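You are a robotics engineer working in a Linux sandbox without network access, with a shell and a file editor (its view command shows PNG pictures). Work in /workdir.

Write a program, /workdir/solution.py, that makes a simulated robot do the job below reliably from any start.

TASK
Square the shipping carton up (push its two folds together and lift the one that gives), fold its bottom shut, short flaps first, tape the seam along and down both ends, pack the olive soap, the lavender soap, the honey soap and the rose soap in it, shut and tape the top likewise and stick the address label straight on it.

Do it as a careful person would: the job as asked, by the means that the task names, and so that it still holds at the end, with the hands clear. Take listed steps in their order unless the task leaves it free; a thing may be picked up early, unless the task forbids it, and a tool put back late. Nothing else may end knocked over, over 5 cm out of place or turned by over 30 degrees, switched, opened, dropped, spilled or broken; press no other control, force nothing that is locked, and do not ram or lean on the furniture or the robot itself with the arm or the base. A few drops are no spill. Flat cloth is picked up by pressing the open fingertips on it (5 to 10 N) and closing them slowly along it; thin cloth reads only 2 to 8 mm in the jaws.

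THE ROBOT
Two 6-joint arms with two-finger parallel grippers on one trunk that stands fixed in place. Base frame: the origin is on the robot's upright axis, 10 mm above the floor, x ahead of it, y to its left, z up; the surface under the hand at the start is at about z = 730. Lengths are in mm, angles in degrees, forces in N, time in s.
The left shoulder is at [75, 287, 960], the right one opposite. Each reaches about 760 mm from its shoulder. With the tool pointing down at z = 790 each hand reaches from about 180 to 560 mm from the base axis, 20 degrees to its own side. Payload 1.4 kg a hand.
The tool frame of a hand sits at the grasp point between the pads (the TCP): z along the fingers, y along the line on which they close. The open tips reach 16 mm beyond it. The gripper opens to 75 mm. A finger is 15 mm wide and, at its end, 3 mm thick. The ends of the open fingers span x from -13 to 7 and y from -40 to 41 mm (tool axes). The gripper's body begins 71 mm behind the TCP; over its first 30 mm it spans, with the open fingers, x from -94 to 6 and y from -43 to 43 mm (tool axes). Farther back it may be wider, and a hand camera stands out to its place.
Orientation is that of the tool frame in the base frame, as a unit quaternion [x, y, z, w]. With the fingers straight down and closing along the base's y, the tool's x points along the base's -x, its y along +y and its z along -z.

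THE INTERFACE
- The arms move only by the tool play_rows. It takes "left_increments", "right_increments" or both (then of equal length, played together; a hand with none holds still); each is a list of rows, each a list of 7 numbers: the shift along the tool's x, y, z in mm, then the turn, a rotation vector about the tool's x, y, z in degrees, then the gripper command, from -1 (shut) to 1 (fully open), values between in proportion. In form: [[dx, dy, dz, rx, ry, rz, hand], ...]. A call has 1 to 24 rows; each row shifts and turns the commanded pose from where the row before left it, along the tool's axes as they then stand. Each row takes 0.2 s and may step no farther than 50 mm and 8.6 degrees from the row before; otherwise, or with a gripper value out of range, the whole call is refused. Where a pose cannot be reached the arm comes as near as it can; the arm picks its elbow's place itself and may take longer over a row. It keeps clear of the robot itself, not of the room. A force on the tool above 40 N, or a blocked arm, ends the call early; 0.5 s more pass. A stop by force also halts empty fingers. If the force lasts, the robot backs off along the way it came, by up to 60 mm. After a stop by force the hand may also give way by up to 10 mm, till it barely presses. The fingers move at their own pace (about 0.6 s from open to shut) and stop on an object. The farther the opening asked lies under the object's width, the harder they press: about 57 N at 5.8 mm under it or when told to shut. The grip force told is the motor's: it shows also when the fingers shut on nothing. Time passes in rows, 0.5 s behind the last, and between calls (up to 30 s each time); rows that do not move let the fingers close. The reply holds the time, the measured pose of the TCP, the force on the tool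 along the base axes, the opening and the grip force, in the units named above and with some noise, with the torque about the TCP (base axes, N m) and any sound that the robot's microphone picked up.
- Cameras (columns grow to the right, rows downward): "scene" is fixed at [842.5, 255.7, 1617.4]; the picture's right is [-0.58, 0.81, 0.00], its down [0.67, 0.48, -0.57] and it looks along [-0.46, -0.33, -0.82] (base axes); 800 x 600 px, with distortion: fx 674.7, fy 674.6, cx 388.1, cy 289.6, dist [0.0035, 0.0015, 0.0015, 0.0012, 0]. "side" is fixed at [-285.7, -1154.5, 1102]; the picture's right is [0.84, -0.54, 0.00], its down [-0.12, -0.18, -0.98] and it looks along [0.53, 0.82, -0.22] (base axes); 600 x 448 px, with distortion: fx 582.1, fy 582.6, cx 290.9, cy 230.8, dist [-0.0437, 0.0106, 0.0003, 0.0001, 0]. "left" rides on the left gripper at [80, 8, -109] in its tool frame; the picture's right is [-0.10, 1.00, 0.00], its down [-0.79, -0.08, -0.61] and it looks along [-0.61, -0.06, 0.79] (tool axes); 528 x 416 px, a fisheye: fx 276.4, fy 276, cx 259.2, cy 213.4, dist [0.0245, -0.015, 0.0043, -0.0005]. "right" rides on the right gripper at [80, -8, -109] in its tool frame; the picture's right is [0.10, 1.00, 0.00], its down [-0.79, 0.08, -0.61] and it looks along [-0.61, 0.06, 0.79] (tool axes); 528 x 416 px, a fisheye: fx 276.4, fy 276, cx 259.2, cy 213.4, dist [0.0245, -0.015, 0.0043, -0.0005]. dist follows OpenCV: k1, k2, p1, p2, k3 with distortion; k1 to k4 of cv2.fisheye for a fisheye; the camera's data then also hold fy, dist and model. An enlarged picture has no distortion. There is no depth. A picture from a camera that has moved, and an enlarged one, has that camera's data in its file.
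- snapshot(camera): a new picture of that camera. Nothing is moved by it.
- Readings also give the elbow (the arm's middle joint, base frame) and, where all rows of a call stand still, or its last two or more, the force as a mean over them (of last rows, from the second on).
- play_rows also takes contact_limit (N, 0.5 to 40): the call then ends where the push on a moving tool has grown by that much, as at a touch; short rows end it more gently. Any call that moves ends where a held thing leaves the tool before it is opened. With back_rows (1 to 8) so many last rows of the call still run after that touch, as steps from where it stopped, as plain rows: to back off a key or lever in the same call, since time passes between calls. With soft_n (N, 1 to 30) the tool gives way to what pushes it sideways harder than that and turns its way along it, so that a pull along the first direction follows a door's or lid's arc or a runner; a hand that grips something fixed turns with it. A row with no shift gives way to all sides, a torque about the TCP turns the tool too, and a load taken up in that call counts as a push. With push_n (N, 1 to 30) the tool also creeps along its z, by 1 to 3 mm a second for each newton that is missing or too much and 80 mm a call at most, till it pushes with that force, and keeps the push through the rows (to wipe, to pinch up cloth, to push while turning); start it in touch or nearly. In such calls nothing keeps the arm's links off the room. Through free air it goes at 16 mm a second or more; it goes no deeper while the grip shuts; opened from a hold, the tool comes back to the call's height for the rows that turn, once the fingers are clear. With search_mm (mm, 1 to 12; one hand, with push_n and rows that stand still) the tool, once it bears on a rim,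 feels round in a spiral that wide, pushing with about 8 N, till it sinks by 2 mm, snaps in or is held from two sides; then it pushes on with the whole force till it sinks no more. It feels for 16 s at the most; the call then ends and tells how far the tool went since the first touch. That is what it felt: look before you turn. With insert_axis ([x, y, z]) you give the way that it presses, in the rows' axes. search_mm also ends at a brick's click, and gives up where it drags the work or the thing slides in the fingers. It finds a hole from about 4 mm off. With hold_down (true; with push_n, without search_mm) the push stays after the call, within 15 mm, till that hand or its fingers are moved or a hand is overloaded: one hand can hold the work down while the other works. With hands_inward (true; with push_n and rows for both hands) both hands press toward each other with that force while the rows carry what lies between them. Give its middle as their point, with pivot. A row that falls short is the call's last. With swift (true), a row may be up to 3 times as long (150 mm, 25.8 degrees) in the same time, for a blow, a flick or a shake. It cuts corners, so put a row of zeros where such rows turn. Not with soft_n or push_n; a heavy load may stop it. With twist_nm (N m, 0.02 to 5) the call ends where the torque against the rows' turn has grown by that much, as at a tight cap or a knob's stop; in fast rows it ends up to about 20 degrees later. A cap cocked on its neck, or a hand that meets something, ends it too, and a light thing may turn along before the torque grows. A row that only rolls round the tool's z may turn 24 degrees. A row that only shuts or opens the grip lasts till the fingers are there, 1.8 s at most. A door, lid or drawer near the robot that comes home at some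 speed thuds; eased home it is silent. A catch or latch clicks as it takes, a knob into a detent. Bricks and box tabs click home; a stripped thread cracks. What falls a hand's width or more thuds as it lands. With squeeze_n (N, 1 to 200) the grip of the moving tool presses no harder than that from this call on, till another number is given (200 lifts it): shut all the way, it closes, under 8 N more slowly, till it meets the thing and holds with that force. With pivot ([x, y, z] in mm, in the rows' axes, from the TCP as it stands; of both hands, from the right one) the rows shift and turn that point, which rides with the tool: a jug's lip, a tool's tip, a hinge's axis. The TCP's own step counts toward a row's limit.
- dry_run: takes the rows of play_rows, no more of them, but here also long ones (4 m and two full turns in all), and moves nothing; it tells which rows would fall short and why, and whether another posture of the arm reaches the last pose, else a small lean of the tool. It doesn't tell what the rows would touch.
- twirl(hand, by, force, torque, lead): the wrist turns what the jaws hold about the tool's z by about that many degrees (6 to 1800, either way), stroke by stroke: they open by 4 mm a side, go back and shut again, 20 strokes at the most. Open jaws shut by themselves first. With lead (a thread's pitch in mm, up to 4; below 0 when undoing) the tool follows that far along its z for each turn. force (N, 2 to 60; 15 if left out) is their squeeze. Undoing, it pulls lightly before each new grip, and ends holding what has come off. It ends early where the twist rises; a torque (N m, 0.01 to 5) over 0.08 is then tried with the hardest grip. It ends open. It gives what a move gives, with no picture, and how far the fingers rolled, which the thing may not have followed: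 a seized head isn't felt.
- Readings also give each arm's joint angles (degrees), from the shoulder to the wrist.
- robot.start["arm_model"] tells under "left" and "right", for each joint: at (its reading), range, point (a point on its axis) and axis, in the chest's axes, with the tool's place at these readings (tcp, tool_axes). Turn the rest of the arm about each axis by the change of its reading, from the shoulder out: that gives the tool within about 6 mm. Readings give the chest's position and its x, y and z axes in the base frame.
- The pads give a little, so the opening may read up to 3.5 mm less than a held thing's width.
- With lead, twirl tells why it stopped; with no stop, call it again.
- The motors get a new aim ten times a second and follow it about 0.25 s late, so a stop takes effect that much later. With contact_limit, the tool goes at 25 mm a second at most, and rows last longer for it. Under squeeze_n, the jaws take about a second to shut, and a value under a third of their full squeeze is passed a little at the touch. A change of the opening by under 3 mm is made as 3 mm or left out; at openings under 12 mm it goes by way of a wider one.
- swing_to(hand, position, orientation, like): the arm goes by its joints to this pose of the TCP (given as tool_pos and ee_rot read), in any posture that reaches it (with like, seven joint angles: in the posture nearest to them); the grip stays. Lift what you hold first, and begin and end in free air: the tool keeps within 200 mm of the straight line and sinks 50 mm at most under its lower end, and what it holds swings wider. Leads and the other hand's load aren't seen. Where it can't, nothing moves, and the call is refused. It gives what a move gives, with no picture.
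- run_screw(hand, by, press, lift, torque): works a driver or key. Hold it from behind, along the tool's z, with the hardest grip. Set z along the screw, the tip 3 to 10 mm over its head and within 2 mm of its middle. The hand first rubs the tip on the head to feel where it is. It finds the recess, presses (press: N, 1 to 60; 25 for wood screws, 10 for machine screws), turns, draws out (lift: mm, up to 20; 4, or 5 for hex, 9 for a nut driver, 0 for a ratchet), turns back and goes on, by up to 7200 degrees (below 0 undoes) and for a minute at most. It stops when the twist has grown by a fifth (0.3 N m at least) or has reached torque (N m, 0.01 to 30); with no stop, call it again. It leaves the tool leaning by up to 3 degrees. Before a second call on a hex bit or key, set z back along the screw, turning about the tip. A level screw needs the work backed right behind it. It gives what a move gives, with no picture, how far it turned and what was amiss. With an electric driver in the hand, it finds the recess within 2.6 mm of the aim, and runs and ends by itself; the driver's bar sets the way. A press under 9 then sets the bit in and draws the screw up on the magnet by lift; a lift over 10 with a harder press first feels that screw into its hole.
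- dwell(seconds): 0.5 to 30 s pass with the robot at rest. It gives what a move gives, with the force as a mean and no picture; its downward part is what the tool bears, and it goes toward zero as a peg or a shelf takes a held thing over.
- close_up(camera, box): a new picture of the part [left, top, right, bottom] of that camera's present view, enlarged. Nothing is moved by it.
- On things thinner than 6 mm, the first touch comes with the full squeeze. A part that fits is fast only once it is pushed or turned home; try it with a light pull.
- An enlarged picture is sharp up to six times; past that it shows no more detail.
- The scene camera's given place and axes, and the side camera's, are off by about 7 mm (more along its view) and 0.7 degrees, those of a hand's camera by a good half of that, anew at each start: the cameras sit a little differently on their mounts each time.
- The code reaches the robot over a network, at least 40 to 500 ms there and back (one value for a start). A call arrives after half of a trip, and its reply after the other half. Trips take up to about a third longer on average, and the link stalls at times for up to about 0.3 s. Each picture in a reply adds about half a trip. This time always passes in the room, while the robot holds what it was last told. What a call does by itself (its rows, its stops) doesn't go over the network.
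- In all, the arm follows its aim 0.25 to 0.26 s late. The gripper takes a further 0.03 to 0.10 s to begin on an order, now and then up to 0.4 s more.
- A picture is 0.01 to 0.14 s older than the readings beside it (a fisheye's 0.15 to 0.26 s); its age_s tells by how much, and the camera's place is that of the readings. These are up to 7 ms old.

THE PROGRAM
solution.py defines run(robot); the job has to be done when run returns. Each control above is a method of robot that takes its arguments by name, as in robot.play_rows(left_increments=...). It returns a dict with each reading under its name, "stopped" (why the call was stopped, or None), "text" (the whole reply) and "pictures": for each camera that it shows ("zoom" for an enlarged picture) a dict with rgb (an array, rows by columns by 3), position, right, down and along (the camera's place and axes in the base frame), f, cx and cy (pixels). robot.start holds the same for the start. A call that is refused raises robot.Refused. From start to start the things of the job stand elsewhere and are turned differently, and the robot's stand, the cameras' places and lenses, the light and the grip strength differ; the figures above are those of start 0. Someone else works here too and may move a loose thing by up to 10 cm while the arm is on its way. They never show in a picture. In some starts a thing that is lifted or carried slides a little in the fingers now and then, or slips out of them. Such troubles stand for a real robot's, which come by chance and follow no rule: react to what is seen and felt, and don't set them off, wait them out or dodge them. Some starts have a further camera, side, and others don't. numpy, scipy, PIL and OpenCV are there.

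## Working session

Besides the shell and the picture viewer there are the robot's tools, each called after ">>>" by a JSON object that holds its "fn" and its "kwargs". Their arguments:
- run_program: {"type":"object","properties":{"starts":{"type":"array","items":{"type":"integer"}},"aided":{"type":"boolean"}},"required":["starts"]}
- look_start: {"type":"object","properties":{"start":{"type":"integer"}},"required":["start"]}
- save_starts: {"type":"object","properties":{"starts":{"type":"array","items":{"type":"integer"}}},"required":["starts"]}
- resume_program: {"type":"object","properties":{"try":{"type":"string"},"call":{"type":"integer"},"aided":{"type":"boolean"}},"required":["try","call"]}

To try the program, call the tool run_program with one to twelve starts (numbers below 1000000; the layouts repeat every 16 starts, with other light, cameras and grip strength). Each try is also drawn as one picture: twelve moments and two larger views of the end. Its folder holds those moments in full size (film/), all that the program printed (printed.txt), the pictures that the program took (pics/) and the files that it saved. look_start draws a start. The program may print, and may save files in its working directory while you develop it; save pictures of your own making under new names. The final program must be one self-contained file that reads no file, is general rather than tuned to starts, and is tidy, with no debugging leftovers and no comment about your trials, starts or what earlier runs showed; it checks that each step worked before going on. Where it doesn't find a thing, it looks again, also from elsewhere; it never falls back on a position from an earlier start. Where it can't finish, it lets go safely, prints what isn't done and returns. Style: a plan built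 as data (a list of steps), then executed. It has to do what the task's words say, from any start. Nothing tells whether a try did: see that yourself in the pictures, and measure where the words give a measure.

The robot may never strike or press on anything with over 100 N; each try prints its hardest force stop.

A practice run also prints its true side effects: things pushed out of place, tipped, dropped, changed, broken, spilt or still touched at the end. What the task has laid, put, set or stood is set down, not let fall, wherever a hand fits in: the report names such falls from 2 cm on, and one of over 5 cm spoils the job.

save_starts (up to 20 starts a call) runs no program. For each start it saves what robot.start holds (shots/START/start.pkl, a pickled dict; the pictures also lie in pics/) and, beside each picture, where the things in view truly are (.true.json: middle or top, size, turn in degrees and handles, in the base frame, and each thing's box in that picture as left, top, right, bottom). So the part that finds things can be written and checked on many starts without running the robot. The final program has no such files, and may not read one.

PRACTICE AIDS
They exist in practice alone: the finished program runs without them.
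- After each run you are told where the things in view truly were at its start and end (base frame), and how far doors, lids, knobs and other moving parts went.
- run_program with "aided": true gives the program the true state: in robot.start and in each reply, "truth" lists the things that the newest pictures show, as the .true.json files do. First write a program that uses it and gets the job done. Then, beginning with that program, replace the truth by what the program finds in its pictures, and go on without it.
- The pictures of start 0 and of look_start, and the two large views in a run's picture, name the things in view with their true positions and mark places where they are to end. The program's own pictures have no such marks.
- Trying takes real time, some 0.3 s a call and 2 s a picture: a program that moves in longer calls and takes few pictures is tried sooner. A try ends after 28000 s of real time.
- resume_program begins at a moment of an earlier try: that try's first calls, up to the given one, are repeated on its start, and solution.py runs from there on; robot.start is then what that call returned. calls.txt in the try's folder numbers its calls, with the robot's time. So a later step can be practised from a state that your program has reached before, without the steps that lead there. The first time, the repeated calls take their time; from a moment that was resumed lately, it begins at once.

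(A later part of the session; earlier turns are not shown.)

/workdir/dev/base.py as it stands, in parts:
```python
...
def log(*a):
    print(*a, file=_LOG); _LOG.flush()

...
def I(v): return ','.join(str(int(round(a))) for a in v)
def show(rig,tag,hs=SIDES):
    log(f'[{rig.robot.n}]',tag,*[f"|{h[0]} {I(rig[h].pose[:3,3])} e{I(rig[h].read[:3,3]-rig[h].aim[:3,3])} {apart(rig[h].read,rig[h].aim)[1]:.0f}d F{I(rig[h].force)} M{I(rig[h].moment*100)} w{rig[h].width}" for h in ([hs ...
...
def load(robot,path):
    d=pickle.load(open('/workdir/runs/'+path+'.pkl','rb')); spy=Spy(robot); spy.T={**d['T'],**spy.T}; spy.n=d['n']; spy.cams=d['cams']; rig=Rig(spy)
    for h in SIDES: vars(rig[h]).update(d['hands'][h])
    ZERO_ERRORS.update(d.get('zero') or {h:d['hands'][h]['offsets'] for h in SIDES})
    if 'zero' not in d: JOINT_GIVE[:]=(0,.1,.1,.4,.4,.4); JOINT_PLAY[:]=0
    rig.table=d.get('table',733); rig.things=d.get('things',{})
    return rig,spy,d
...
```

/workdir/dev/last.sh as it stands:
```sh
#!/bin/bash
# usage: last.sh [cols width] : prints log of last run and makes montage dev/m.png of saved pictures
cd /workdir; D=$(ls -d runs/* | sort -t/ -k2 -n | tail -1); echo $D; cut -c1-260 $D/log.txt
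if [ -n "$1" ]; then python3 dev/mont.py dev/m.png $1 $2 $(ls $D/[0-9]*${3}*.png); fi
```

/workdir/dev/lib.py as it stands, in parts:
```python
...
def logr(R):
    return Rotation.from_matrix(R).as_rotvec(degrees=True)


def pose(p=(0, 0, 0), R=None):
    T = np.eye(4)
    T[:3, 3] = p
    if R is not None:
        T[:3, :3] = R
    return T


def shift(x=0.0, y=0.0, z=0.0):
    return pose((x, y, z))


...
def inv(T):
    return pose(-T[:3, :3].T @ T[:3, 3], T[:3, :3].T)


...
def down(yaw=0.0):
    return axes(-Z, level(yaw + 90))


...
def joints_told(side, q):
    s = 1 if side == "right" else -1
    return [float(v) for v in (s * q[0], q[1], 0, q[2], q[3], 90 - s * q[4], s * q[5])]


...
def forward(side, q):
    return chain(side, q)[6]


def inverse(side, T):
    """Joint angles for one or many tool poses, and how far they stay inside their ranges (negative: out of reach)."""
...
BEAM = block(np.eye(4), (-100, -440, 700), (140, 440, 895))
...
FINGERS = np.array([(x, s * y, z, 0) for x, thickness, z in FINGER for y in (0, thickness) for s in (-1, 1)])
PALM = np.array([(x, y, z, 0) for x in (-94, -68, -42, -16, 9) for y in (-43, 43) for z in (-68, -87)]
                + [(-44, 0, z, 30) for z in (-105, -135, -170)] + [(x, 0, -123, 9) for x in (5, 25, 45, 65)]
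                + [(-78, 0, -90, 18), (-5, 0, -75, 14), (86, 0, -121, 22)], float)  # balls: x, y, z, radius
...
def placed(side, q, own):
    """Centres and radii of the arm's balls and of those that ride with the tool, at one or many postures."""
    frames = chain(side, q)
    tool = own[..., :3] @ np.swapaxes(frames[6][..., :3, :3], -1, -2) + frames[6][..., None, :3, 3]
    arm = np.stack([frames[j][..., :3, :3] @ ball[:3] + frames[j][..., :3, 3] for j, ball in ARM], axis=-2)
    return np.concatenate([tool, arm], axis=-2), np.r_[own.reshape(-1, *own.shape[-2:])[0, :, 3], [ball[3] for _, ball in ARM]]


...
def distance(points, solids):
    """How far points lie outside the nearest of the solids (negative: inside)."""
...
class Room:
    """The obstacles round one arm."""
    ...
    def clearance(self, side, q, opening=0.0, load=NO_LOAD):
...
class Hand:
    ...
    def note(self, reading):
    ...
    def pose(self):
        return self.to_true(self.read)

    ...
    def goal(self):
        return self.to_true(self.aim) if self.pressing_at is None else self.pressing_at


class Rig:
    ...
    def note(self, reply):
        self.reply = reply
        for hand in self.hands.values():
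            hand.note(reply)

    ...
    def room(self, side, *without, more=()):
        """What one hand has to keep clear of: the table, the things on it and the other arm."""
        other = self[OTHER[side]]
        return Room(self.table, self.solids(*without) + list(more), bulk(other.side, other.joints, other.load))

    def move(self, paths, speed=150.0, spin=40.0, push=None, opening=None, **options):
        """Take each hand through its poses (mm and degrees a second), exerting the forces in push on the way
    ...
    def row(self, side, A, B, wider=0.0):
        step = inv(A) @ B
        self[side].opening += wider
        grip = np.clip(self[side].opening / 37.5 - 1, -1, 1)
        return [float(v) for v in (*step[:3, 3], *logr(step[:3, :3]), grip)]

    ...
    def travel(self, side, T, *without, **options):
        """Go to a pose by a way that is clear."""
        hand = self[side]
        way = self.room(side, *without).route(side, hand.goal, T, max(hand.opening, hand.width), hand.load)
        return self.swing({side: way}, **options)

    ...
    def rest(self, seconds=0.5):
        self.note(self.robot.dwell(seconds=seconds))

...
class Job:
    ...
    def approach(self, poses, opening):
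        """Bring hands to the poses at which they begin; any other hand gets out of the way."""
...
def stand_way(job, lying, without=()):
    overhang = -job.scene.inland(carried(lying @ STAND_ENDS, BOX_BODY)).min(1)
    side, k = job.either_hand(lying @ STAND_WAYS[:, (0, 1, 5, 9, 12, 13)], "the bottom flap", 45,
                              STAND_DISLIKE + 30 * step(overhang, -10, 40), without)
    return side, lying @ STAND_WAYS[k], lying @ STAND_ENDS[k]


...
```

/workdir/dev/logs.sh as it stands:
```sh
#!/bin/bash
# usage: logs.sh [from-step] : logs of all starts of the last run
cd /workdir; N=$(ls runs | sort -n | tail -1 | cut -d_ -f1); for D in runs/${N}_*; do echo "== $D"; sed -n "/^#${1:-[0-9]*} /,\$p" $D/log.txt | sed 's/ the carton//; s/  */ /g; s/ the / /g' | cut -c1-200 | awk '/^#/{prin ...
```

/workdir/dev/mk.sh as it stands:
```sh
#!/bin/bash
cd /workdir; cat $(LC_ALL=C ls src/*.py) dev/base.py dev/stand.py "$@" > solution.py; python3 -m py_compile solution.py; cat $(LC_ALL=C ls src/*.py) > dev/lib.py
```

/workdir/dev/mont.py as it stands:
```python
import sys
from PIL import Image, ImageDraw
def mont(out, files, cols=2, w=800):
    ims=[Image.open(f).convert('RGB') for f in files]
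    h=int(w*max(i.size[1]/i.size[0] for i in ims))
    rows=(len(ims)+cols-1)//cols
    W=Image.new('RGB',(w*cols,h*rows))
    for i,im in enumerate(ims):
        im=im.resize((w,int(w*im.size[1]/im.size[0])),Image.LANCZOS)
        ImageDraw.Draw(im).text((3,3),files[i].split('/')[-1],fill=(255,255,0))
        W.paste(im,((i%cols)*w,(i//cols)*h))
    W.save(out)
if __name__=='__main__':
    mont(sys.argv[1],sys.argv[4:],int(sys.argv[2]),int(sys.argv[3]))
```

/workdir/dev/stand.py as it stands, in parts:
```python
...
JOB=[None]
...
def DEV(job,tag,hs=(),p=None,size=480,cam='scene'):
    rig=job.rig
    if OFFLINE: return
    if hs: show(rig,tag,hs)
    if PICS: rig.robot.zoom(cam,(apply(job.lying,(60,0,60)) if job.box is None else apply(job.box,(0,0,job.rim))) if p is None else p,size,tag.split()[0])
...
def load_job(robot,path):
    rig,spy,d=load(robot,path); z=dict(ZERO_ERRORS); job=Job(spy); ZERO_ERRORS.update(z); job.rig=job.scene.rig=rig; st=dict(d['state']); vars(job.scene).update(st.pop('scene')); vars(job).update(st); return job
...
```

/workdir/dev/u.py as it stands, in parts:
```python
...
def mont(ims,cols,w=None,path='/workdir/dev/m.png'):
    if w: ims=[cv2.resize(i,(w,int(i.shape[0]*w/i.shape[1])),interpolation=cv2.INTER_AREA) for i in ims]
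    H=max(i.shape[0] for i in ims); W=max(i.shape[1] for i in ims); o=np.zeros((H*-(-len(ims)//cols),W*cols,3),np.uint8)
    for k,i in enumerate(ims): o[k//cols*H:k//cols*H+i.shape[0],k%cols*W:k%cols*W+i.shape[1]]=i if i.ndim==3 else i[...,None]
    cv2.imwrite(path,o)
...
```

```bash
cd /workdir && dev/logs.sh
```

```text
== runs/048_start10

#0 [0] 0s; weak leaflet 0.4 0.01
#1 [59] 79s; site shut 430,-160 -52 dislike 0.7 best 0.7; site turn over 380,-215 -88 dislike 4.2 best 4.2; site pack 395,-120 -146 dislike 1.3 best 1.3; site square 395,-200 -88 dislike 5.2 best 5.2
#2 [60] 90s; [63] olive l d 0,-2,0 q 91/2; shift olive left 46 331,1 -> 325,75 -90 0; [67] olive l d 1,2,0 q 92/3;[73] leave |l 325,75,768 e-1,-1,1 0d F0,1,0 M7,1,0 w52.7; [80] honey l d 0,-2,0 q 96/0; shift honey left 42 466,-27 -> 600,175 -10 -30; [84] honey l d 2,3,1 q 73/4;[90] leave |l 600,173,769 e-5,-1,0 1d F0,0,-1 M2,4,-2 w52.7
#3 [94] 140s; [97] carton r 402,-250,-116 d -2,0,0 a 2 true [2.0] q 80/2
#4 [98] 145s;[105] dragged |l 353,-145,762 e12,-14,10 5d F0,0,5 M-11,-8,-2 w0.0 |r 366,-407,767 e-11,-3,6 3d F-4,1,4 M1,5,2 w0.0; [112] carton r 393,-204,-96 d 4,-2,-8 a 2 true [2.0] q 68/1;[118] dragged |l 357,-137,762 e10,-9,8 4d F0,3,8 M-6,-5,-5 w0.0 |r 391,-413,768 e-13,0,4 3d F-4,2,4 M2,6,1 w0.0; [125] carton r 395,-203,-92 d 3,0,-4 a 2 true [2.0] q 77/1
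#5 [126] 194s; [131] stopped in row 6 (left hand): touch; [133] stopped in row 7 (right hand): touch; touch 0,1; press 2 2 -2,-1,-1 2,-6,-1; press 10 -4 -2,3,1 -2,-10,2; press 10 -4 -4,3,-1 0,-13,-1; press 16 -8 -4,6,2 2,-22,4; press 8 -3 -2,3,-1 0,-11,0; press 4 1 -1,0,-3 3,-6,1; press 2 4 -1,-2,-3 1,-4,2; press 2 0 -1,2,0 3,-3,2; press 2 0 -2,2,0 2,-3,2; press 2 2 -3,0,0 1,-4,1; [152] carton l 400,-201,-92 d -2,4,1 a 37 true [40.0] q 88/1
#6 [153] 233s; [156] left hand out of reach, approached as far as arm can: row 21 (row 21: arm would meet robot's body; short by 5.0 mm and 5.0 degrees); [159] left hand out of reach, approached as far as arm can: row 3 (row 3: arm would meet robot's body; short by 13.0 mm and 3.0 degrees);[162] bent |l 280,-176,754 e24,-28,37 12d F-1,2,14 M0,-12,4 w0.0 |r 394,-225,845 e-2,1,2 1d F0,0,2 M4,3,2 w0.0; [170] carton l 408,-187,-88 d -14,8,4 a 83 true [81.4] q 83/2
#7 [171] 270s;[178] pinched |l 376,-147,972 e9,19,9 5d F-1,-1,0 M9,-13,2 w2.4; [186] carton l 485,-217,-73 d 33,146,15 a 23,10,-12,47 true -0,1,-0,? q 77/8
#8 [187] 295s;TROUBLE no hand has a clear way to a flap
== runs/048_start11

#0 [0] 0s; weak leaflet 0.44 0.0
#1 [59] 85s; site shut 430,-160 -52 dislike 0.7 best 0.7; site turn over 365,-165 -88 dislike 3.1 best 3.1; site pack 410,-120 -138 dislike 1.1 best 1.1; site square 410,-180 -88 dislike 1.2 best 1.2
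#2 [60] 96s; [63] olive l d 0,-2,0 q 95/1; shift olive left 43 433,-38 -> 500,300 -10 -15; [67] olive l d 2,3,0 q 94/3;[73] leave |l 501,301,760 e-1,1,0 1d F-1,0,-1 M-1,3,6 w52.7
#3 [77] 122s; [80] carton r 454,-261,-53 d -2,0,0 a 2 true [2.0] q 92/1
#4 [81] 129s;[87] dragged |l 410,-110,752 e7,-15,13 4d F-2,0,6 M-6,-1,4 w0.0 |r 390,-388,759 e12,-7,3 3d F4,-2,3 M-1,-3,2 w0.0; [94] carton r 417,-194,-84 d 14,6,4 a 2 true [2.0] q 82/1;[100] dragged |l 376,-125,755 e13,-20,9 6d F3,-4,5 M-4,-4,3 w0.0 |r 431,-401,759 e9,-5,4 3d F4,-3,12 M0,-4,3 w0.0; [107] carton r 415,-188,-87 d 8,5,1 a 2 true [2.0] q 80/1
#5 [108] 177s; [113] stopped in row 6 (left hand): touch; [115] stopped in row 7 (right hand): touch; touch -1,1; press 2 2 -4,1,-1 2,-5,0; press 10 -4 -4,5,1 2,-13,0; press 10 -3 -6,4,-1 0,-13,0; press 16 -8 -7,9,2 0,-20,2; press 8 -3 -5,5,-1 0,-9,0; press 4 1 -3,3,-1 0,-6,1; press 2 5 -1,-1,-2 2,-4,0; press 2 2 -2,2,-1 2,-3,0; press 2 2 -3,2,0 2,-3,2; press 2 6 -3,-2,-1 -2,-4,0; [134] carton l 415,-182,-88 d -6,0,-1 a 36 true [37.7] q 89/1
#6 [135] 216s; [141] left hand out of reach, approached as far as arm can: row 2 (row 2: arm would meet robot's body; short by 17.0 mm and 4.0 degrees);[144] bent |l 294,-176,747 e25,-23,33 10d F0,-1,12 M0,-7,-2 w0.0 |r 411,-210,841 e-2,-2,5 0d F2,-6,10 M-3,3,5 w0.0; [152] carton l 413,-184,-88 d 2,-2,0 a 87 true [85.2] q 92/1
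#7 [153] 254s;[160] pinched |l 368,-158,970 e-3,5,15 4d F0,0,-3 M-2,2,3 w1.9; [162] stopped in row 10 (left hand): held thing left tool;TROUBLE stopped in row 10 (left hand): held thing left tool; commanded pose is now measured one
== runs/048_start15

#0 [0] 0s
#1 [59] 85s; site shut 430,-160 -52 dislike 0.7 best 0.7; site turn over 335,-90 -88 dislike 4.4 best 4.4; site pack 365,-140 -146 dislike 1.7 best 1.7; site square 395,80 -104 dislike 8.5 best 8.5
#2 [60] 98s; [63] lavender l d 0,0,0 q 96/0; shift lavender left 44 303,149 -> 325,275 -10 0; [67] lavender l d 1,1,0 q 93/2;[73] leave |l 325,275,765 e1,0,1 0d F0,0,-2 M2,1,1 w52.6; [79] olive r d -1,1,0 q 95/1; shift olive left 41 280,-13 -> 550,250 -10 -15; [83] olive l d 4,-2,0 q 93/3;[89] leave |l 552,250,767 e0,1,2 1d F-1,0,1 M5,3,1 w52.6; [96] rose l d 1,-1,0 q 97/0; shift rose left 41 487,61 -> 650,100 -10 -45; [100] rose l d 3,0,0 q 95/1;[106] leave |l 652,99,767 e-5,1,-3 1d F-5,2,0 M3,1,-4 w52.6; [112] honey r d -2,1,0 q 97/0;TROUBLE there is no room for honey soap
== runs/048_start7

#0 [0] 0s
#1 [59] 93s; site shut 430,-160 -52 dislike 0.7 best 0.7; site turn over 395,-90 -88 dislike 0.2 best 0.2; site pack 410,-120 -138 dislike 1.1 best 1.1; site square 395,-80 -88 dislike 3.8 best 3.8
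#2 [60] 105s; [63] honey l d -1,-1,0 q 97/1; shift honey left 43 442,105 -> 450,375 -30 -30; [67] honey l d 3,2,0 q 94/2;[73] leave |l 451,375,764 e-3,0,-1 1d F-1,0,-1 M0,5,2 w52.6
#3 [77] 134s; [80] carton r 408,-86,-91 d 0,2,-1 a 2 true [2.0] q 87/2
#4 [81] 141s
#5 [82] 142s; [87] stopped in row 6 (left hand): touch; [89] stopped in row 7 (right hand): touch; touch 0,0; press 2 2 -3,0,-2 -2,-4,1; press 10 -3 -2,3,0 -2,-10,1; press 10 -3 -2,3,-1 1,-10,0; press 16 -7 -2,6,2 2,-19,1; press 8 -3 -1,3,0 0,-11,0; press 4 1 -1,1,0 1,-6,1; press 2 4 -1,-2,-2 0,-4,-1; press 2 3 -1,-1,-1 -1,-3,3; press 2 0 -1,2,2 -3,-3,0; press 2 5 -3,-2,0 -3,-5,0; [108] carton l 407,-84,-92 d -2,-1,-1 a 38 true [39.0] q 81/1
#6 [109] 190s;[118] bent |l 284,-78,749 e19,-1,22 8d F-1,-1,17 M-3,-11,2 w0.0 |r 403,-110,845 e-2,0,5 1d F-2,-3,5 M-3,3,3 w0.0; [126] carton l 404,-81,-92 d -4,-3,0 a 85 true [85.9] q 83/2
#7 [127] 226s;[134] pinched |r 363,-85,962 e-1,-2,3 1d F0,-2,-1 M-1,-8,0 w2.5; [142] carton r 342,-81,-92 d 2,8,0 a -6,5,2,5 true -0,1,0,-0 q 63/19; [145] carton r 343,-79,-93 d -2,0,-1 a 2,5,1,4 true -0,1,0,-0 q 71/10
#8 [146] 264s;[153] towed |l 342,-166,964 e-2,3,-1 1d F-2,4,-1 M14,0,2 w2.5; [162] carton l 432,-164,-52 d 4,-2,0 a 6,0,-6,4 true -0,1,0,1 q 68/13
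#9 [163] end
```

```bash
cd /workdir && python3 dev/scenes.py; cp dev/m.png dev/map.png; rm dev/m.png; python3 - <<'E'
import sys; sys.path.insert(0,'dev')
from u import *
m=cv2.imread('dev/map.png'); ims=[m[k//4*250:k//4*250+250,k%4*390:k%4*390+390] for k in (10,15)]
ims+=[cv2.imread(f) for s in (10,11,7) for t in ('bent','pinched') for f in glob.glob(f'runs/048_start{s}/*_{t}.png')]
mont(ims,4,390)
E
```

```text
multiprocessing.pool.RemoteTraceback: 
"""
Traceback (most recent call last):
  File "/workdir/dev/scenes.py", line 9, in one
    for n in KINDS: n in S.places or S.find(n,V)
                                     ~~~~~~^^^^^
  File "/workdir/dev/lib.py", line 1152, in find
    place = self.place_of(name, views, near)
  File "/workdir/dev/lib.py", line 1146, in place_of
    log_fit(self, name, views, near, place, shown, amiss)
    ^^^^^^^
NameError: name 'log_fit' is not defined
"""

The above exception was the direct cause of the following exception:

Traceback (most recent call last):
  File "/workdir/dev/scenes.py", line 12, in <module>
    with Pool(2) as p: p.map(one,sorted(glob.glob('/workdir/runs/*/rec*survey.pkl'))[::-1],1)
                       ~~~~~^^^^^^^^^^^^^^^^^^^^^^^^^^^^^^^^^^^^^^^^^^^^^^^^^^^^^^^^^^^^^^^^^
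NameError: name 'log_fit' is not defined
Traceback (most recent call last):
  File "<stdin>", line 5, in <module>
  File "/workdir/dev/u.py", line 33, in mont
    if w: ims=[cv2.resize(i,(w,int(i.shape[0]*w/i.shape[1])),interpolation=cv2.INTER_AREA) for i in ims]
               ~~~~~~~~~~^^^^^^^^^^^^^^^^^^^^^^^^^^^^^^^^^^^^^^^^^^^^^^^^^^^^^^^^^^^^^^^^^
cv2.error: OpenCV(4.12.0) /io/opencv/modules/imgproc/src/resize.cpp:4208: error: (-215:Assertion failed) !ssize.empty() in function 'resize'
```

View /workdir/dev/m.png

```text
The path /workdir/dev/m.png does not exist. Please provide a valid path.
```

```bash
cd /workdir && echo 'import lib; lib.log_fit=lib.log=lambda *a:None' >> dev/u.py; python3 dev/scenes.py 2>&1 | tail -3; cp dev/m.png dev/map.png; rm dev/m.png; python3 - <<'E'
import sys; sys.path.insert(0,'dev')
from u import *
m=cv2.imread('dev/map.png'); ims=[m[k//4*250:k//4*250+250,k%4*390:k%4*390+390] for k in (10,15)]
ims+=[cv2.imread(f) for s in (10,11,7) for t in ('bent','pinched') for f in glob.glob(f'runs/048_start{s}/*_{t}.png')]
mont(ims,4,390)
E
```

```text
(no output)
```

View /workdir/dev/m.png

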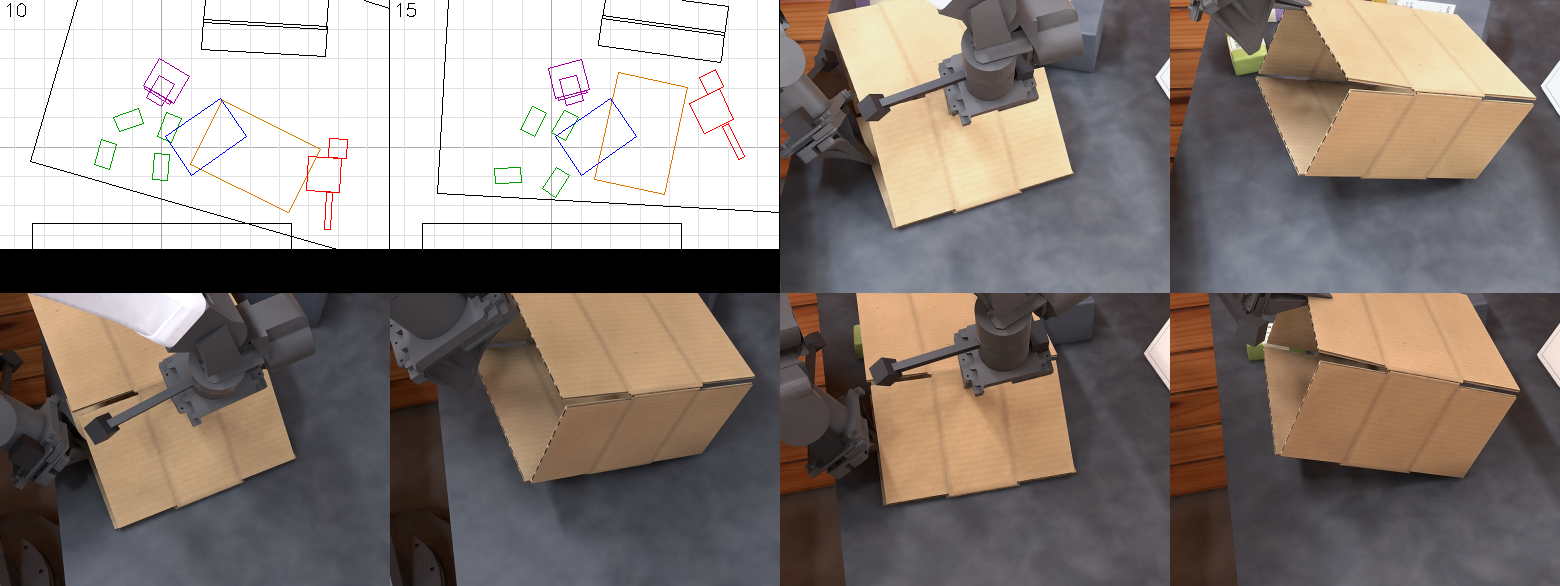

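```bash
cd /workdir && cat > dev/exp.py <<'E'
def run(robot):
    job=JOB[0]=load_job(robot,'048_start10/s7'); rig=job.rig
    side, path, box = stand_way(job, job.lying)
    log(side,[I(q) for q in inverse(side,path)[0][[0,1,5,9,12]]], I(logr((inv(job.lying)@path[-1])[:3,:3])))
    job.approach({side: path[0]}, 45)
    def D(t): rig.rest(); DEV(job,t,[side],rig[side].goal[:3,3],560)
    D('pre')
    rig.move({side: path[1]}, speed=60); D('in')
    rig.move({side: path[2]}, speed=60); D('hook')
    for T, opening in zip(path[3:], (30, 15, 0)):
        rig[side].opening = opening
        rig.move({side: T}, speed=60, squeeze_n=200)
    D('shut')
    for k in (6,9): rig.move({side: path[k:k+3]}, speed=100); D('a')
E
dev/mk.sh dev/exp.py; rm dev/m.png
```

```text
(no output)
```

>>> {"fn": "resume_program", "kwargs": {"try": "048_start10", "call": 171, "aided": true}}

```text
start 10: the program ran to its end; ended at 294 s after 22 calls; force stops 0; side effects: none; picture: runs/049_start10/film.png
truly, at the start (base frame, mm): olive soap middle [323.0, 4.0, 754.0], turned 177.0 degrees; shipping carton inside top [362.0, -228.0, 816.0], turned -115.0 degrees; lavender soap middle [365.0, 193.0, 754.0], turned 164.0 degrees; honey soap middle [459.0, -22.0, 754.0], turned 159.0 degrees; rose soap middle [482.0, 115.0, 754.0], turned 111.0 degrees; address label middle [583.0, 9.0, 812.0], turned -120.0 degrees; shipping carton left bottom flap middle [341.0, -179.0, 745.0], turned to 0.0 degrees (shut 90.0, open 0.0); shipping carton front bottom flap middle [322.0, -209.0, 739.0], turned to 0.0 degrees (shut 90.0, open 0.0); shipping carton left wall middle [413.0, -213.0, 745.0], turned to 2.0 degrees (shut 90.0, open 0.0); shipping carton back bottom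 flap middle [258.0, -344.0, 748.0], turned to 0.0 degrees (shut 90.0, open 0.0); shipping carton left top flap middle [485.0, -247.0, 745.0], turned to 0.0 degrees (shut 90.0, open 0.0); shipping carton front top flap middle [474.0, -281.0, 739.0], turned to 0.0 degrees (shut 90.0, open 0.0); shipping carton back wall middle [333.0, -380.0, 748.0], turned to 178.0 degrees (shut 90.0, open 0.0); shipping carton right bottom flap middle [246.0, -377.0, 741.0], turned to -0.0 degrees (shut 90.0, open 0.0); shipping carton right wall middle [318.0, -412.0, 741.0], turned to 2.0 degrees (shut 90.0, open 0.0); shipping carton back top flap middle [409.0, -416.0, 748.0], turned to 0.0 degrees (shut 90.0, open 0.0)
truly, at the end (base frame, mm): shipping carton middle [445.0, -158.0, 739.0], turned -104.0 degrees; olive soap middle [316.0, 78.0, 754.0], turned 91.0 degrees; shipping carton inside top [407.0, -148.0, 816.0], turned -104.0 degrees; lavender soap middle [365.0, 193.0, 754.0], turned 164.0 degrees; honey soap middle [590.0, 178.0, 754.0], turned 171.0 degrees; rose soap middle [482.0, 115.0, 754.0], turned 111.0 degrees; address label middle [583.0, 9.0, 812.0], turned -120.0 degrees; shipping carton back wall middle [438.0, -188.0, 889.0], turned to 102.2 degrees (shut 90.0, open 0.0); shipping carton back bottom flap middle [356.0, -168.0, 890.0], turned to -0.7 degrees (shut 90.0, open 0.0); shipping carton back top flap middle [519.0, -209.0, 889.0], turned to 0.1 degrees (shut 90.0, open 0.0); shipping carton left wall middle [469.0, -64.0, 815.0], turned to 77.8 degrees (shut 90.0, open 0.0); shipping carton left bottom flap middle [391.0, -46.0, 814.0], turned to 0.7 degrees (shut 90.0, open 0.0); shipping carton right bottom flap middle [337.0, -262.0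, 814.0], turned to -0.0 degrees (shut 90.0, open 0.0); shipping carton left top flap middle [546.0, -85.0, 814.0], turned to 1.4 degrees (shut 90.0, open 0.0); shipping carton right wall middle [414.0, -281.0, 814.0], turned to 77.8 degrees (shut 90.0, open 0.0); shipping carton right top flap middle [492.0, -301.0, 814.0], turned to -0.0 degrees (shut 90.0, open 0.0)
truly, parts that move: shipping carton left bottom flap turns from 90 (shut) to 0 (open) degrees: 0 at the start, 0 to 5 on the way, 0.7 at the end; shipping carton front bottom flap turns from 90 (shut) to 0 (open) degrees: 0 at the start, -0.6 to 1.1 on the way, 1.1 at the end; shipping carton left wall turns from 90 (shut) to 0 (open) degrees: 2 at the start, 2 to 133.4 on the way, 77.8 at the end; shipping carton back bottom flap turns from 90 (shut) to 0 (open) degrees: 0 at the start, -0.7 to 0 on the way, -0.7 at the end; shipping carton left top flap turns from 90 (shut) to 0 (open) degrees: 0 at the start, 0 to 4.9 on the way, 1.4 at the end; shipping carton front top flap turns from 90 (shut) to 0 (open) degrees: 0 at the start, 0 to 0 on the way, 0 at the end; shipping carton back wall turns from 90 (shut) to 0 (open) degrees: 178 at the start, 46.6 to 178 on the way, 102.2 at the end; shipping carton right bottom flap turns from 90 (shut) to 0 (open) degrees: -0 at the start, -0 to -0 on the way, -0 at the end
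```

```bash
cd /workdir && dev/last.sh 3 480
```

```text
runs/049_start10
left ['-79,27,130,-47,31,61', '-75,34,119,-44,27,62', '-66,28,111,-30,19,65', '-56,29,75,24,-4,43', '-47,50,43,50,-28,31'] 0,135,0
[175] pre |l 273,-127,911 e5,9,8 6d F0,0,1 M1,-1,1 w44.9
[178] in |l 310,-157,911 e6,11,11 6d F-1,2,1 M-1,3,3 w44.9
[181] hook |l 346,-151,954 e7,16,7 6d F0,0,-2 M-3,3,1 w44.9
[186] shut |l 375,-149,971 e8,17,8 6d F0,-1,-1 M-7,1,5 w0.0
[189] a |l 395,-141,1025 e9,24,11 6d F-2,3,-1 M-2,-4,4 w0.0
[192] a |l 421,-141,1001 e10,23,10 6d F-3,3,-1 M0,-4,-3 w0.0
```

View /workdir/dev/m.png

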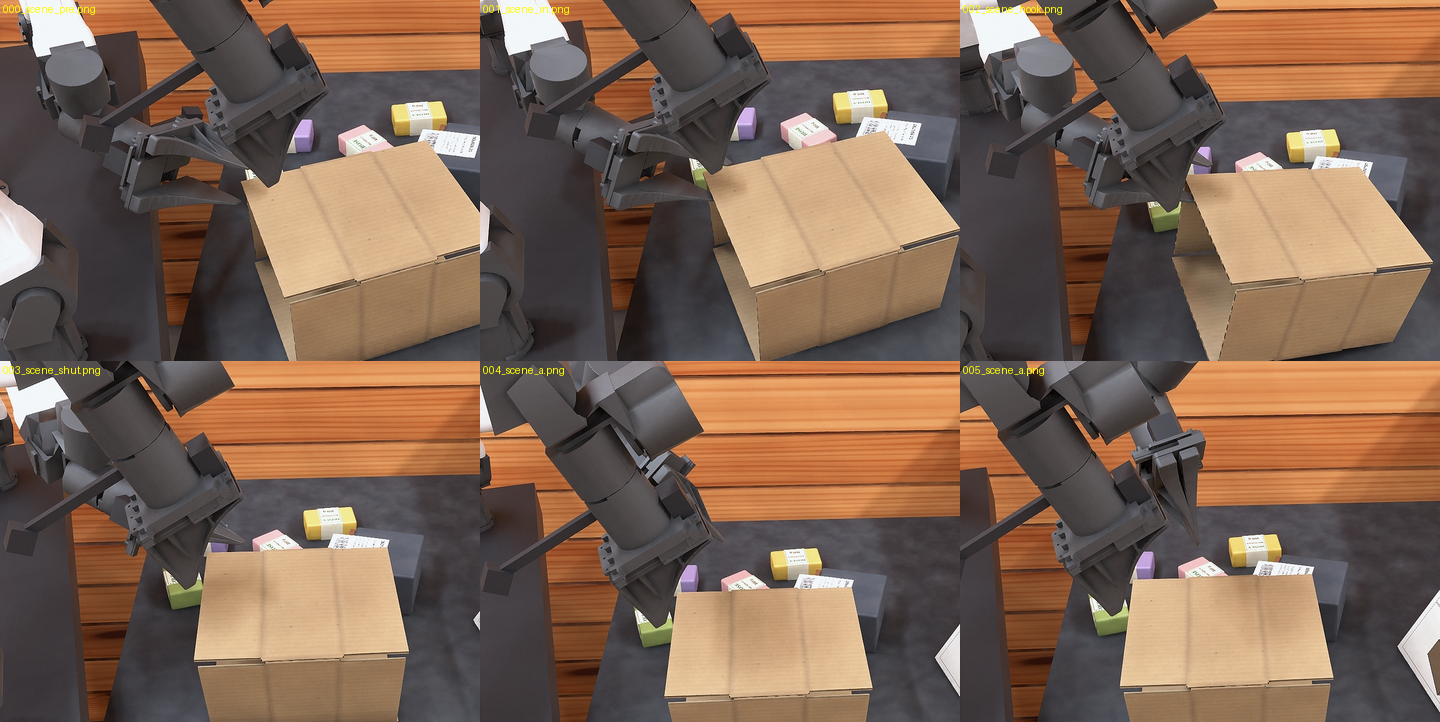

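```bash
cd /workdir && cat > dev/exp.py <<'E'
def run(robot):
    job=JOB[0]=load_job(robot,'048_start7/s1'); rig=job.rig
    rng=np.random.default_rng(0); out=[]; L=rig['left']
    rig.travel('right',pose((400,-150,rig.table+150),down(20)))
    rig.travel('left',pose((380,130,rig.table+200),down(-20)))
    q=rng.uniform((-95,-30,60,-85,-70,-110),(-10,70,170,85,70,110),(60000,6)); T=forward('left',q)
    ok=(inverse('left',T)[1]>3)&(T[:,0,3]>200)&(T[:,2,2]<0.1)&(T[:,2,3]>rig.table)&(T[:,2,3]<rig.table+350); q,T=q[ok],T[ok]
    cb=Room(0,[BEAM]).clearance('left',q,75); ca=Room(0,[],rig.room('left').other).clearance('left',q,75)
    picks=[*np.flatnonzero((cb>-15)&(cb<45)&(ca>70))[:150],*np.flatnonzero((ca>-30)&(ca<45)&(cb>70))[:110]]
    for k in picks:
        r=robot.dry_run(left_increments=[rig.row('left',L.aim,T[k])]); out.append((q[k],cb[k],ca[k],r['text']))
    pickle.dump((out,rig['right'].joints),open('dry.pkl','wb'))
    A=L.aim; up=shift(0,0,0)@L.goal
    rig.move({'left':[pose((250,130,rig.table+120),down(-20)),pose((120,130,rig.table+120),down(-20)),up]}); log(rig.reply['text'][:600]); rig.rest(); show(rig,'back','left')
    r=robot.swing_to(hand='left',position=list(map(float,A[:3,3])),orientation=list(map(float,Rotation.from_matrix(A[:3,:3]).as_quat())),like=joints_told('left',L.joints)); t=rig.reply['time_s']; rig.note(r); show(rig,'swung %.1f'%(r['time_s']-t),'left')
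    rig.move({'left':shift(0,0,30)@L.goal}); rig.rest(); show(rig,'after','left')
E
dev/mk.sh dev/exp.py
```

```text
(no output)
```

>>> {"fn": "resume_program", "kwargs": {"try": "048_start7", "call": 59}}

```text
start 7: the program ran to its end; ended at 183 s after 267 calls; force stops 0; side effects: none; picture: runs/050_start7/film.png
truly, at the start (base frame, mm): shipping carton middle [412.0, -76.0, 735.0], turned -89.0 degrees; olive soap middle [323.0, 152.0, 750.0], turned 177.0 degrees; shipping carton inside top [372.0, -76.0, 812.0], turned -89.0 degrees; lavender soap middle [348.0, 287.0, 750.0], turned -26.0 degrees; honey soap middle [444.0, 115.0, 750.0], turned -3.0 degrees; rose soap middle [493.0, 283.0, 750.0], turned -161.0 degrees; address label middle [551.0, 151.0, 808.0], turned -89.0 degrees; shipping carton left bottom flap middle [331.0, -42.0, 742.0], turned to 0.0 degrees (shut 90.0, open 0.0); shipping carton front bottom flap middle [328.0, -77.0, 735.0], turned to 0.0 degrees (shut 90.0, open 0.0); shipping carton left wall middle [411.0, -41.0, 742.0], turned to 2.0 degrees (shut 90.0, open 0.0); shipping carton back bottom flap middle [330.0, -227.0, 744.0], turned to 0.0 degrees (shut 90.0, open 0.0); shipping carton left top flap middle [491.0, -39.0, 742.0], turned to 0.0 degrees (shut 90.0, open 0.0); label feeder middle [589.0, 152.0, 771.0], turned -89.0 degrees; shipping carton back wall middle [414.0, -226.0, 744.0], turned to 178.0 degrees (shut 90.0, open 0.0); shipping carton front top flap middle [496.0, -74.0, 735.0], turned to 0.0 degrees (shut 90.0, open 0.0); shipping carton right bottom flap middle [335.0, -262.0, 738.0], turned to -0.0 degrees (shut 90.0, open 0.0)
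truly, at the end (base frame, mm): shipping carton middle [412.0, -76.0, 735.0], turned -89.0 degrees; olive soap middle [323.0, 152.0, 750.0], turned 177.0 degrees; shipping carton inside top [372.0, -76.0, 812.0], turned -89.0 degrees; lavender soap middle [348.0, 287.0, 750.0], turned -26.0 degrees; honey soap middle [444.0, 115.0, 750.0], turned -3.0 degrees; rose soap middle [493.0, 283.0, 750.0], turned -161.0 degrees; address label middle [551.0, 151.0, 808.0], turned -89.0 degrees; shipping carton back wall middle [414.0, -226.0, 744.0], turned to 178.0 degrees (shut 90.0, open 0.0); shipping carton left wall middle [411.0, -41.0, 742.0], turned to 2.0 degrees (shut 90.0, open 0.0); shipping carton front bottom flap middle [328.0, -77.0, 735.0], turned to 0.0 degrees (shut 90.0, open 0.0); shipping carton back bottom flap middle [330.0, -227.0, 744.0], turned to 0.0 degrees (shut 90.0, open 0.0); shipping carton front top flap middle [496.0, -74.0, 735.0], turned to 0.0 degrees (shut 90.0, open 0.0); shipping carton back top flap middle [498.0, -224.0, 744.0], turned to 0.0 degrees (shut 90.0, open 0.0); shipping carton left bottom flap middle [331.0, -42.0, 742.0], turned to 0.0 degrees (shut 90.0, open 0.0); shipping carton right wall middle [415.0, -261.0, 738.0], turned to 2.0 degrees (shut 90.0, open 0.0); shipping carton left top flap middle [491.0, -39.0, 742.0], turned to 0.0 degrees (shut 90.0, open 0.0)
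truly, parts that move: shipping carton left bottom flap turns from 90 (shut) to 0 (open) degrees: 0 at the start, 0 to 0 on the way, 0 at the end; shipping carton front bottom flap turns from 90 (shut) to 0 (open) degrees: 0 at the start, 0 to 0 on the way, 0 at the end; shipping carton left wall turns from 90 (shut) to 0 (open) degrees: 2 at the start, 2 to 2 on the way, 2 at the end; shipping carton back bottom flap turns from 90 (shut) to 0 (open) degrees: 0 at the start, 0 to 0 on the way, 0 at the end; shipping carton left top flap turns from 90 (shut) to 0 (open) degrees: 0 at the start, 0 to 0 on the way, 0 at the end; shipping carton back wall turns from 90 (shut) to 0 (open) degrees: 178 at the start, 178 to 178 on the way, 178 at the end; shipping carton front top flap turns from 90 (shut) to 0 (open) degrees: 0 at the start, 0 to 0 on the way, 0 at the end; shipping carton right bottom flap turns from 90 (shut) to 0 (open) degrees: -0 at the start, -0 to -0 on the way, -0 at the end
```

```bash
cd /workdir && grep -v '^left_\|^right_\|^time' runs/050_start7/log.txt | cut -c1-420; python3 - <<'E'
import pickle,re,collections
out,_=pickle.load(open('runs/050_start7/dry.pkl','rb'))
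c=collections.Counter(re.sub(r'[-\d.]+','#',o[3])[:230] for o in out)
for k,v in c.most_common(6): print(v,k)
E
```

```text
  [62] left hand out of reach, approached as far as the arm can: row 9 (row 9: the arm would meet the robot's body; short by 12.0 mm and 0.0 degrees)
left hand out of reach, approached as far as the arm can: row 9 (row 9: the arm would meet the robot's body; short by 12.0 mm and 0.0 degrees)

[63] back |l 184,132,854 e-196,-1,-81 1d F1,-1,0 M2,2,1 w74.9
[63] swung 1.6 |l 380,130,936 e0,0,1 1d F-3,1,-1 M1,-3,1 w74.9
[65] after |l 380,130,964 e0,0,-1 0d F-3,1,-1 M5,-3,3 w74.9
189 every row is in reach
28 left hand would fall short: row # (row #: the arm would meet the robot's body; short by # mm and # degrees; no clear posture reaches the last pose from here; it does with the tool turned by [#, #, #] degrees about the base axes)
20 left hand would fall short: row # (row #: the arm would meet the other arm; short by # mm and # degrees; no clear posture reaches the last pose from here; it does with the tool turned by [#, #, #] degrees about the base axes)
8 left hand would fall short: row # (row #: the arm would meet the other arm; short by # mm and # degrees; another posture of the arm reaches the last pose)
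5 left hand would fall short: row # (row #: joint # at its end (# is at the shoulder); short by # mm and # degrees; no clear posture reaches the last pose from here; it does with the tool turned by [#, #, #] degrees about the base a
3 left hand would fall short: row # (row #: the arm would meet the robot's body; short by # mm and # degrees; no clear posture reaches the last pose from here)
```

```bash
cd /workdir && cat > dev/t.py <<'E'
from u import *
import re
out,qr=pickle.load(open('/workdir/runs/050_start7/dry.pkl','rb'))
for part,key,i in ((out[:150],'body',1),(out[150:],'other arm',2)):
    print(key,[f"{a}:{sum(key in o[3] for o in part if a<=o[i]<a+10)}/{sum(a<=o[i]<a+10 for o in part)}" for a in range(-30,50,10)])
own=np.vstack([FINGERS,PALM])
for o in sorted(out[:150],key=lambda o:-o[1]):
    if 'body' in o[3] and o[1]>3:
        p,r=placed('left',o[0],own); d=distance(p,[BEAM])-r; k=d.argmin(); print(round(o[1]),k-len(own),I(p[k]),re.findall('short by (\S+) mm',o[3]),end=' | ')
print([(round(o[2]),re.findall('short by (\S+) mm',o[3])[0]) for o in out[150:] if 'other arm' in o[3] and o[2]>-5])
E
cd dev; python3 t.py
```

```text
body ['-30:0/0', '-20:3/7', '-10:10/19', '0:13/30', '10:4/32', '20:2/24', '30:1/21', '40:0/17']
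other arm ['-30:7/10', '-20:6/9', '-10:9/19', '0:5/20', '10:1/14', '20:2/17', '30:0/14', '40:0/7']
35 -1 115,261,952 ['21.0'] | 20 -1 122,272,937 ['17.0'] | 20 -14 186,192,888 ['4.0'] | 18 -30 181,113,817 ['3.0'] | 17 8 195,24,820 ['49.0'] | 16 -30 183,109,899 ['5.0'] | 13 -29 154,119,844 ['14.0'] | 10 -30 176,168,851 ['11.0'] | 10 -1 172,40,773 ['35.0'] | 8 -1 170,19,821 ['20.0'] | 6 -1 168,68,860 ['4.0'] | 5 -32 128,335,898 ['9.0'] | 5 -29 145,51,884 ['7.0'] | 5 -29 152,214,767 ['4.0'] | 4 -9 148,-56,928 ['38.0'] | 4 -30 164,134,832 ['20.0'] | 3 -26 169,148,901 ['5.0'] | 3 -30 155,47,838 ['45.0'] | [(-5, '18.0'), (0, '26.0'), (6, '20.0'), (-3, '24.0'), (-1, '117.0'), (-2, '95.0'), (25, '38.0'), (-5, '120.0'), (4, '92.0'), (28, '44.0'), (20, '51.0'), (8, '4.0'), (7, '13.0'), (-2, '33.0')]/workdir/dev/t.py:9: SyntaxWarning: invalid escape sequence '\S'
  p,r=placed('left',o[0],own); d=distance(p,[BEAM])-r; k=d.argmin(); print(round(o[1]),k-len(own),I(p[k]),re.findall('short by (\S+) mm',o[3]),end=' | ')
/workdir/dev/t.py:10: SyntaxWarning: invalid escape sequence '\S'
  print([(round(o[2]),re.findall('short by (\S+) mm',o[3])[0]) for o in out[150:] if 'other arm' in o[3] and o[2]>-5])
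```

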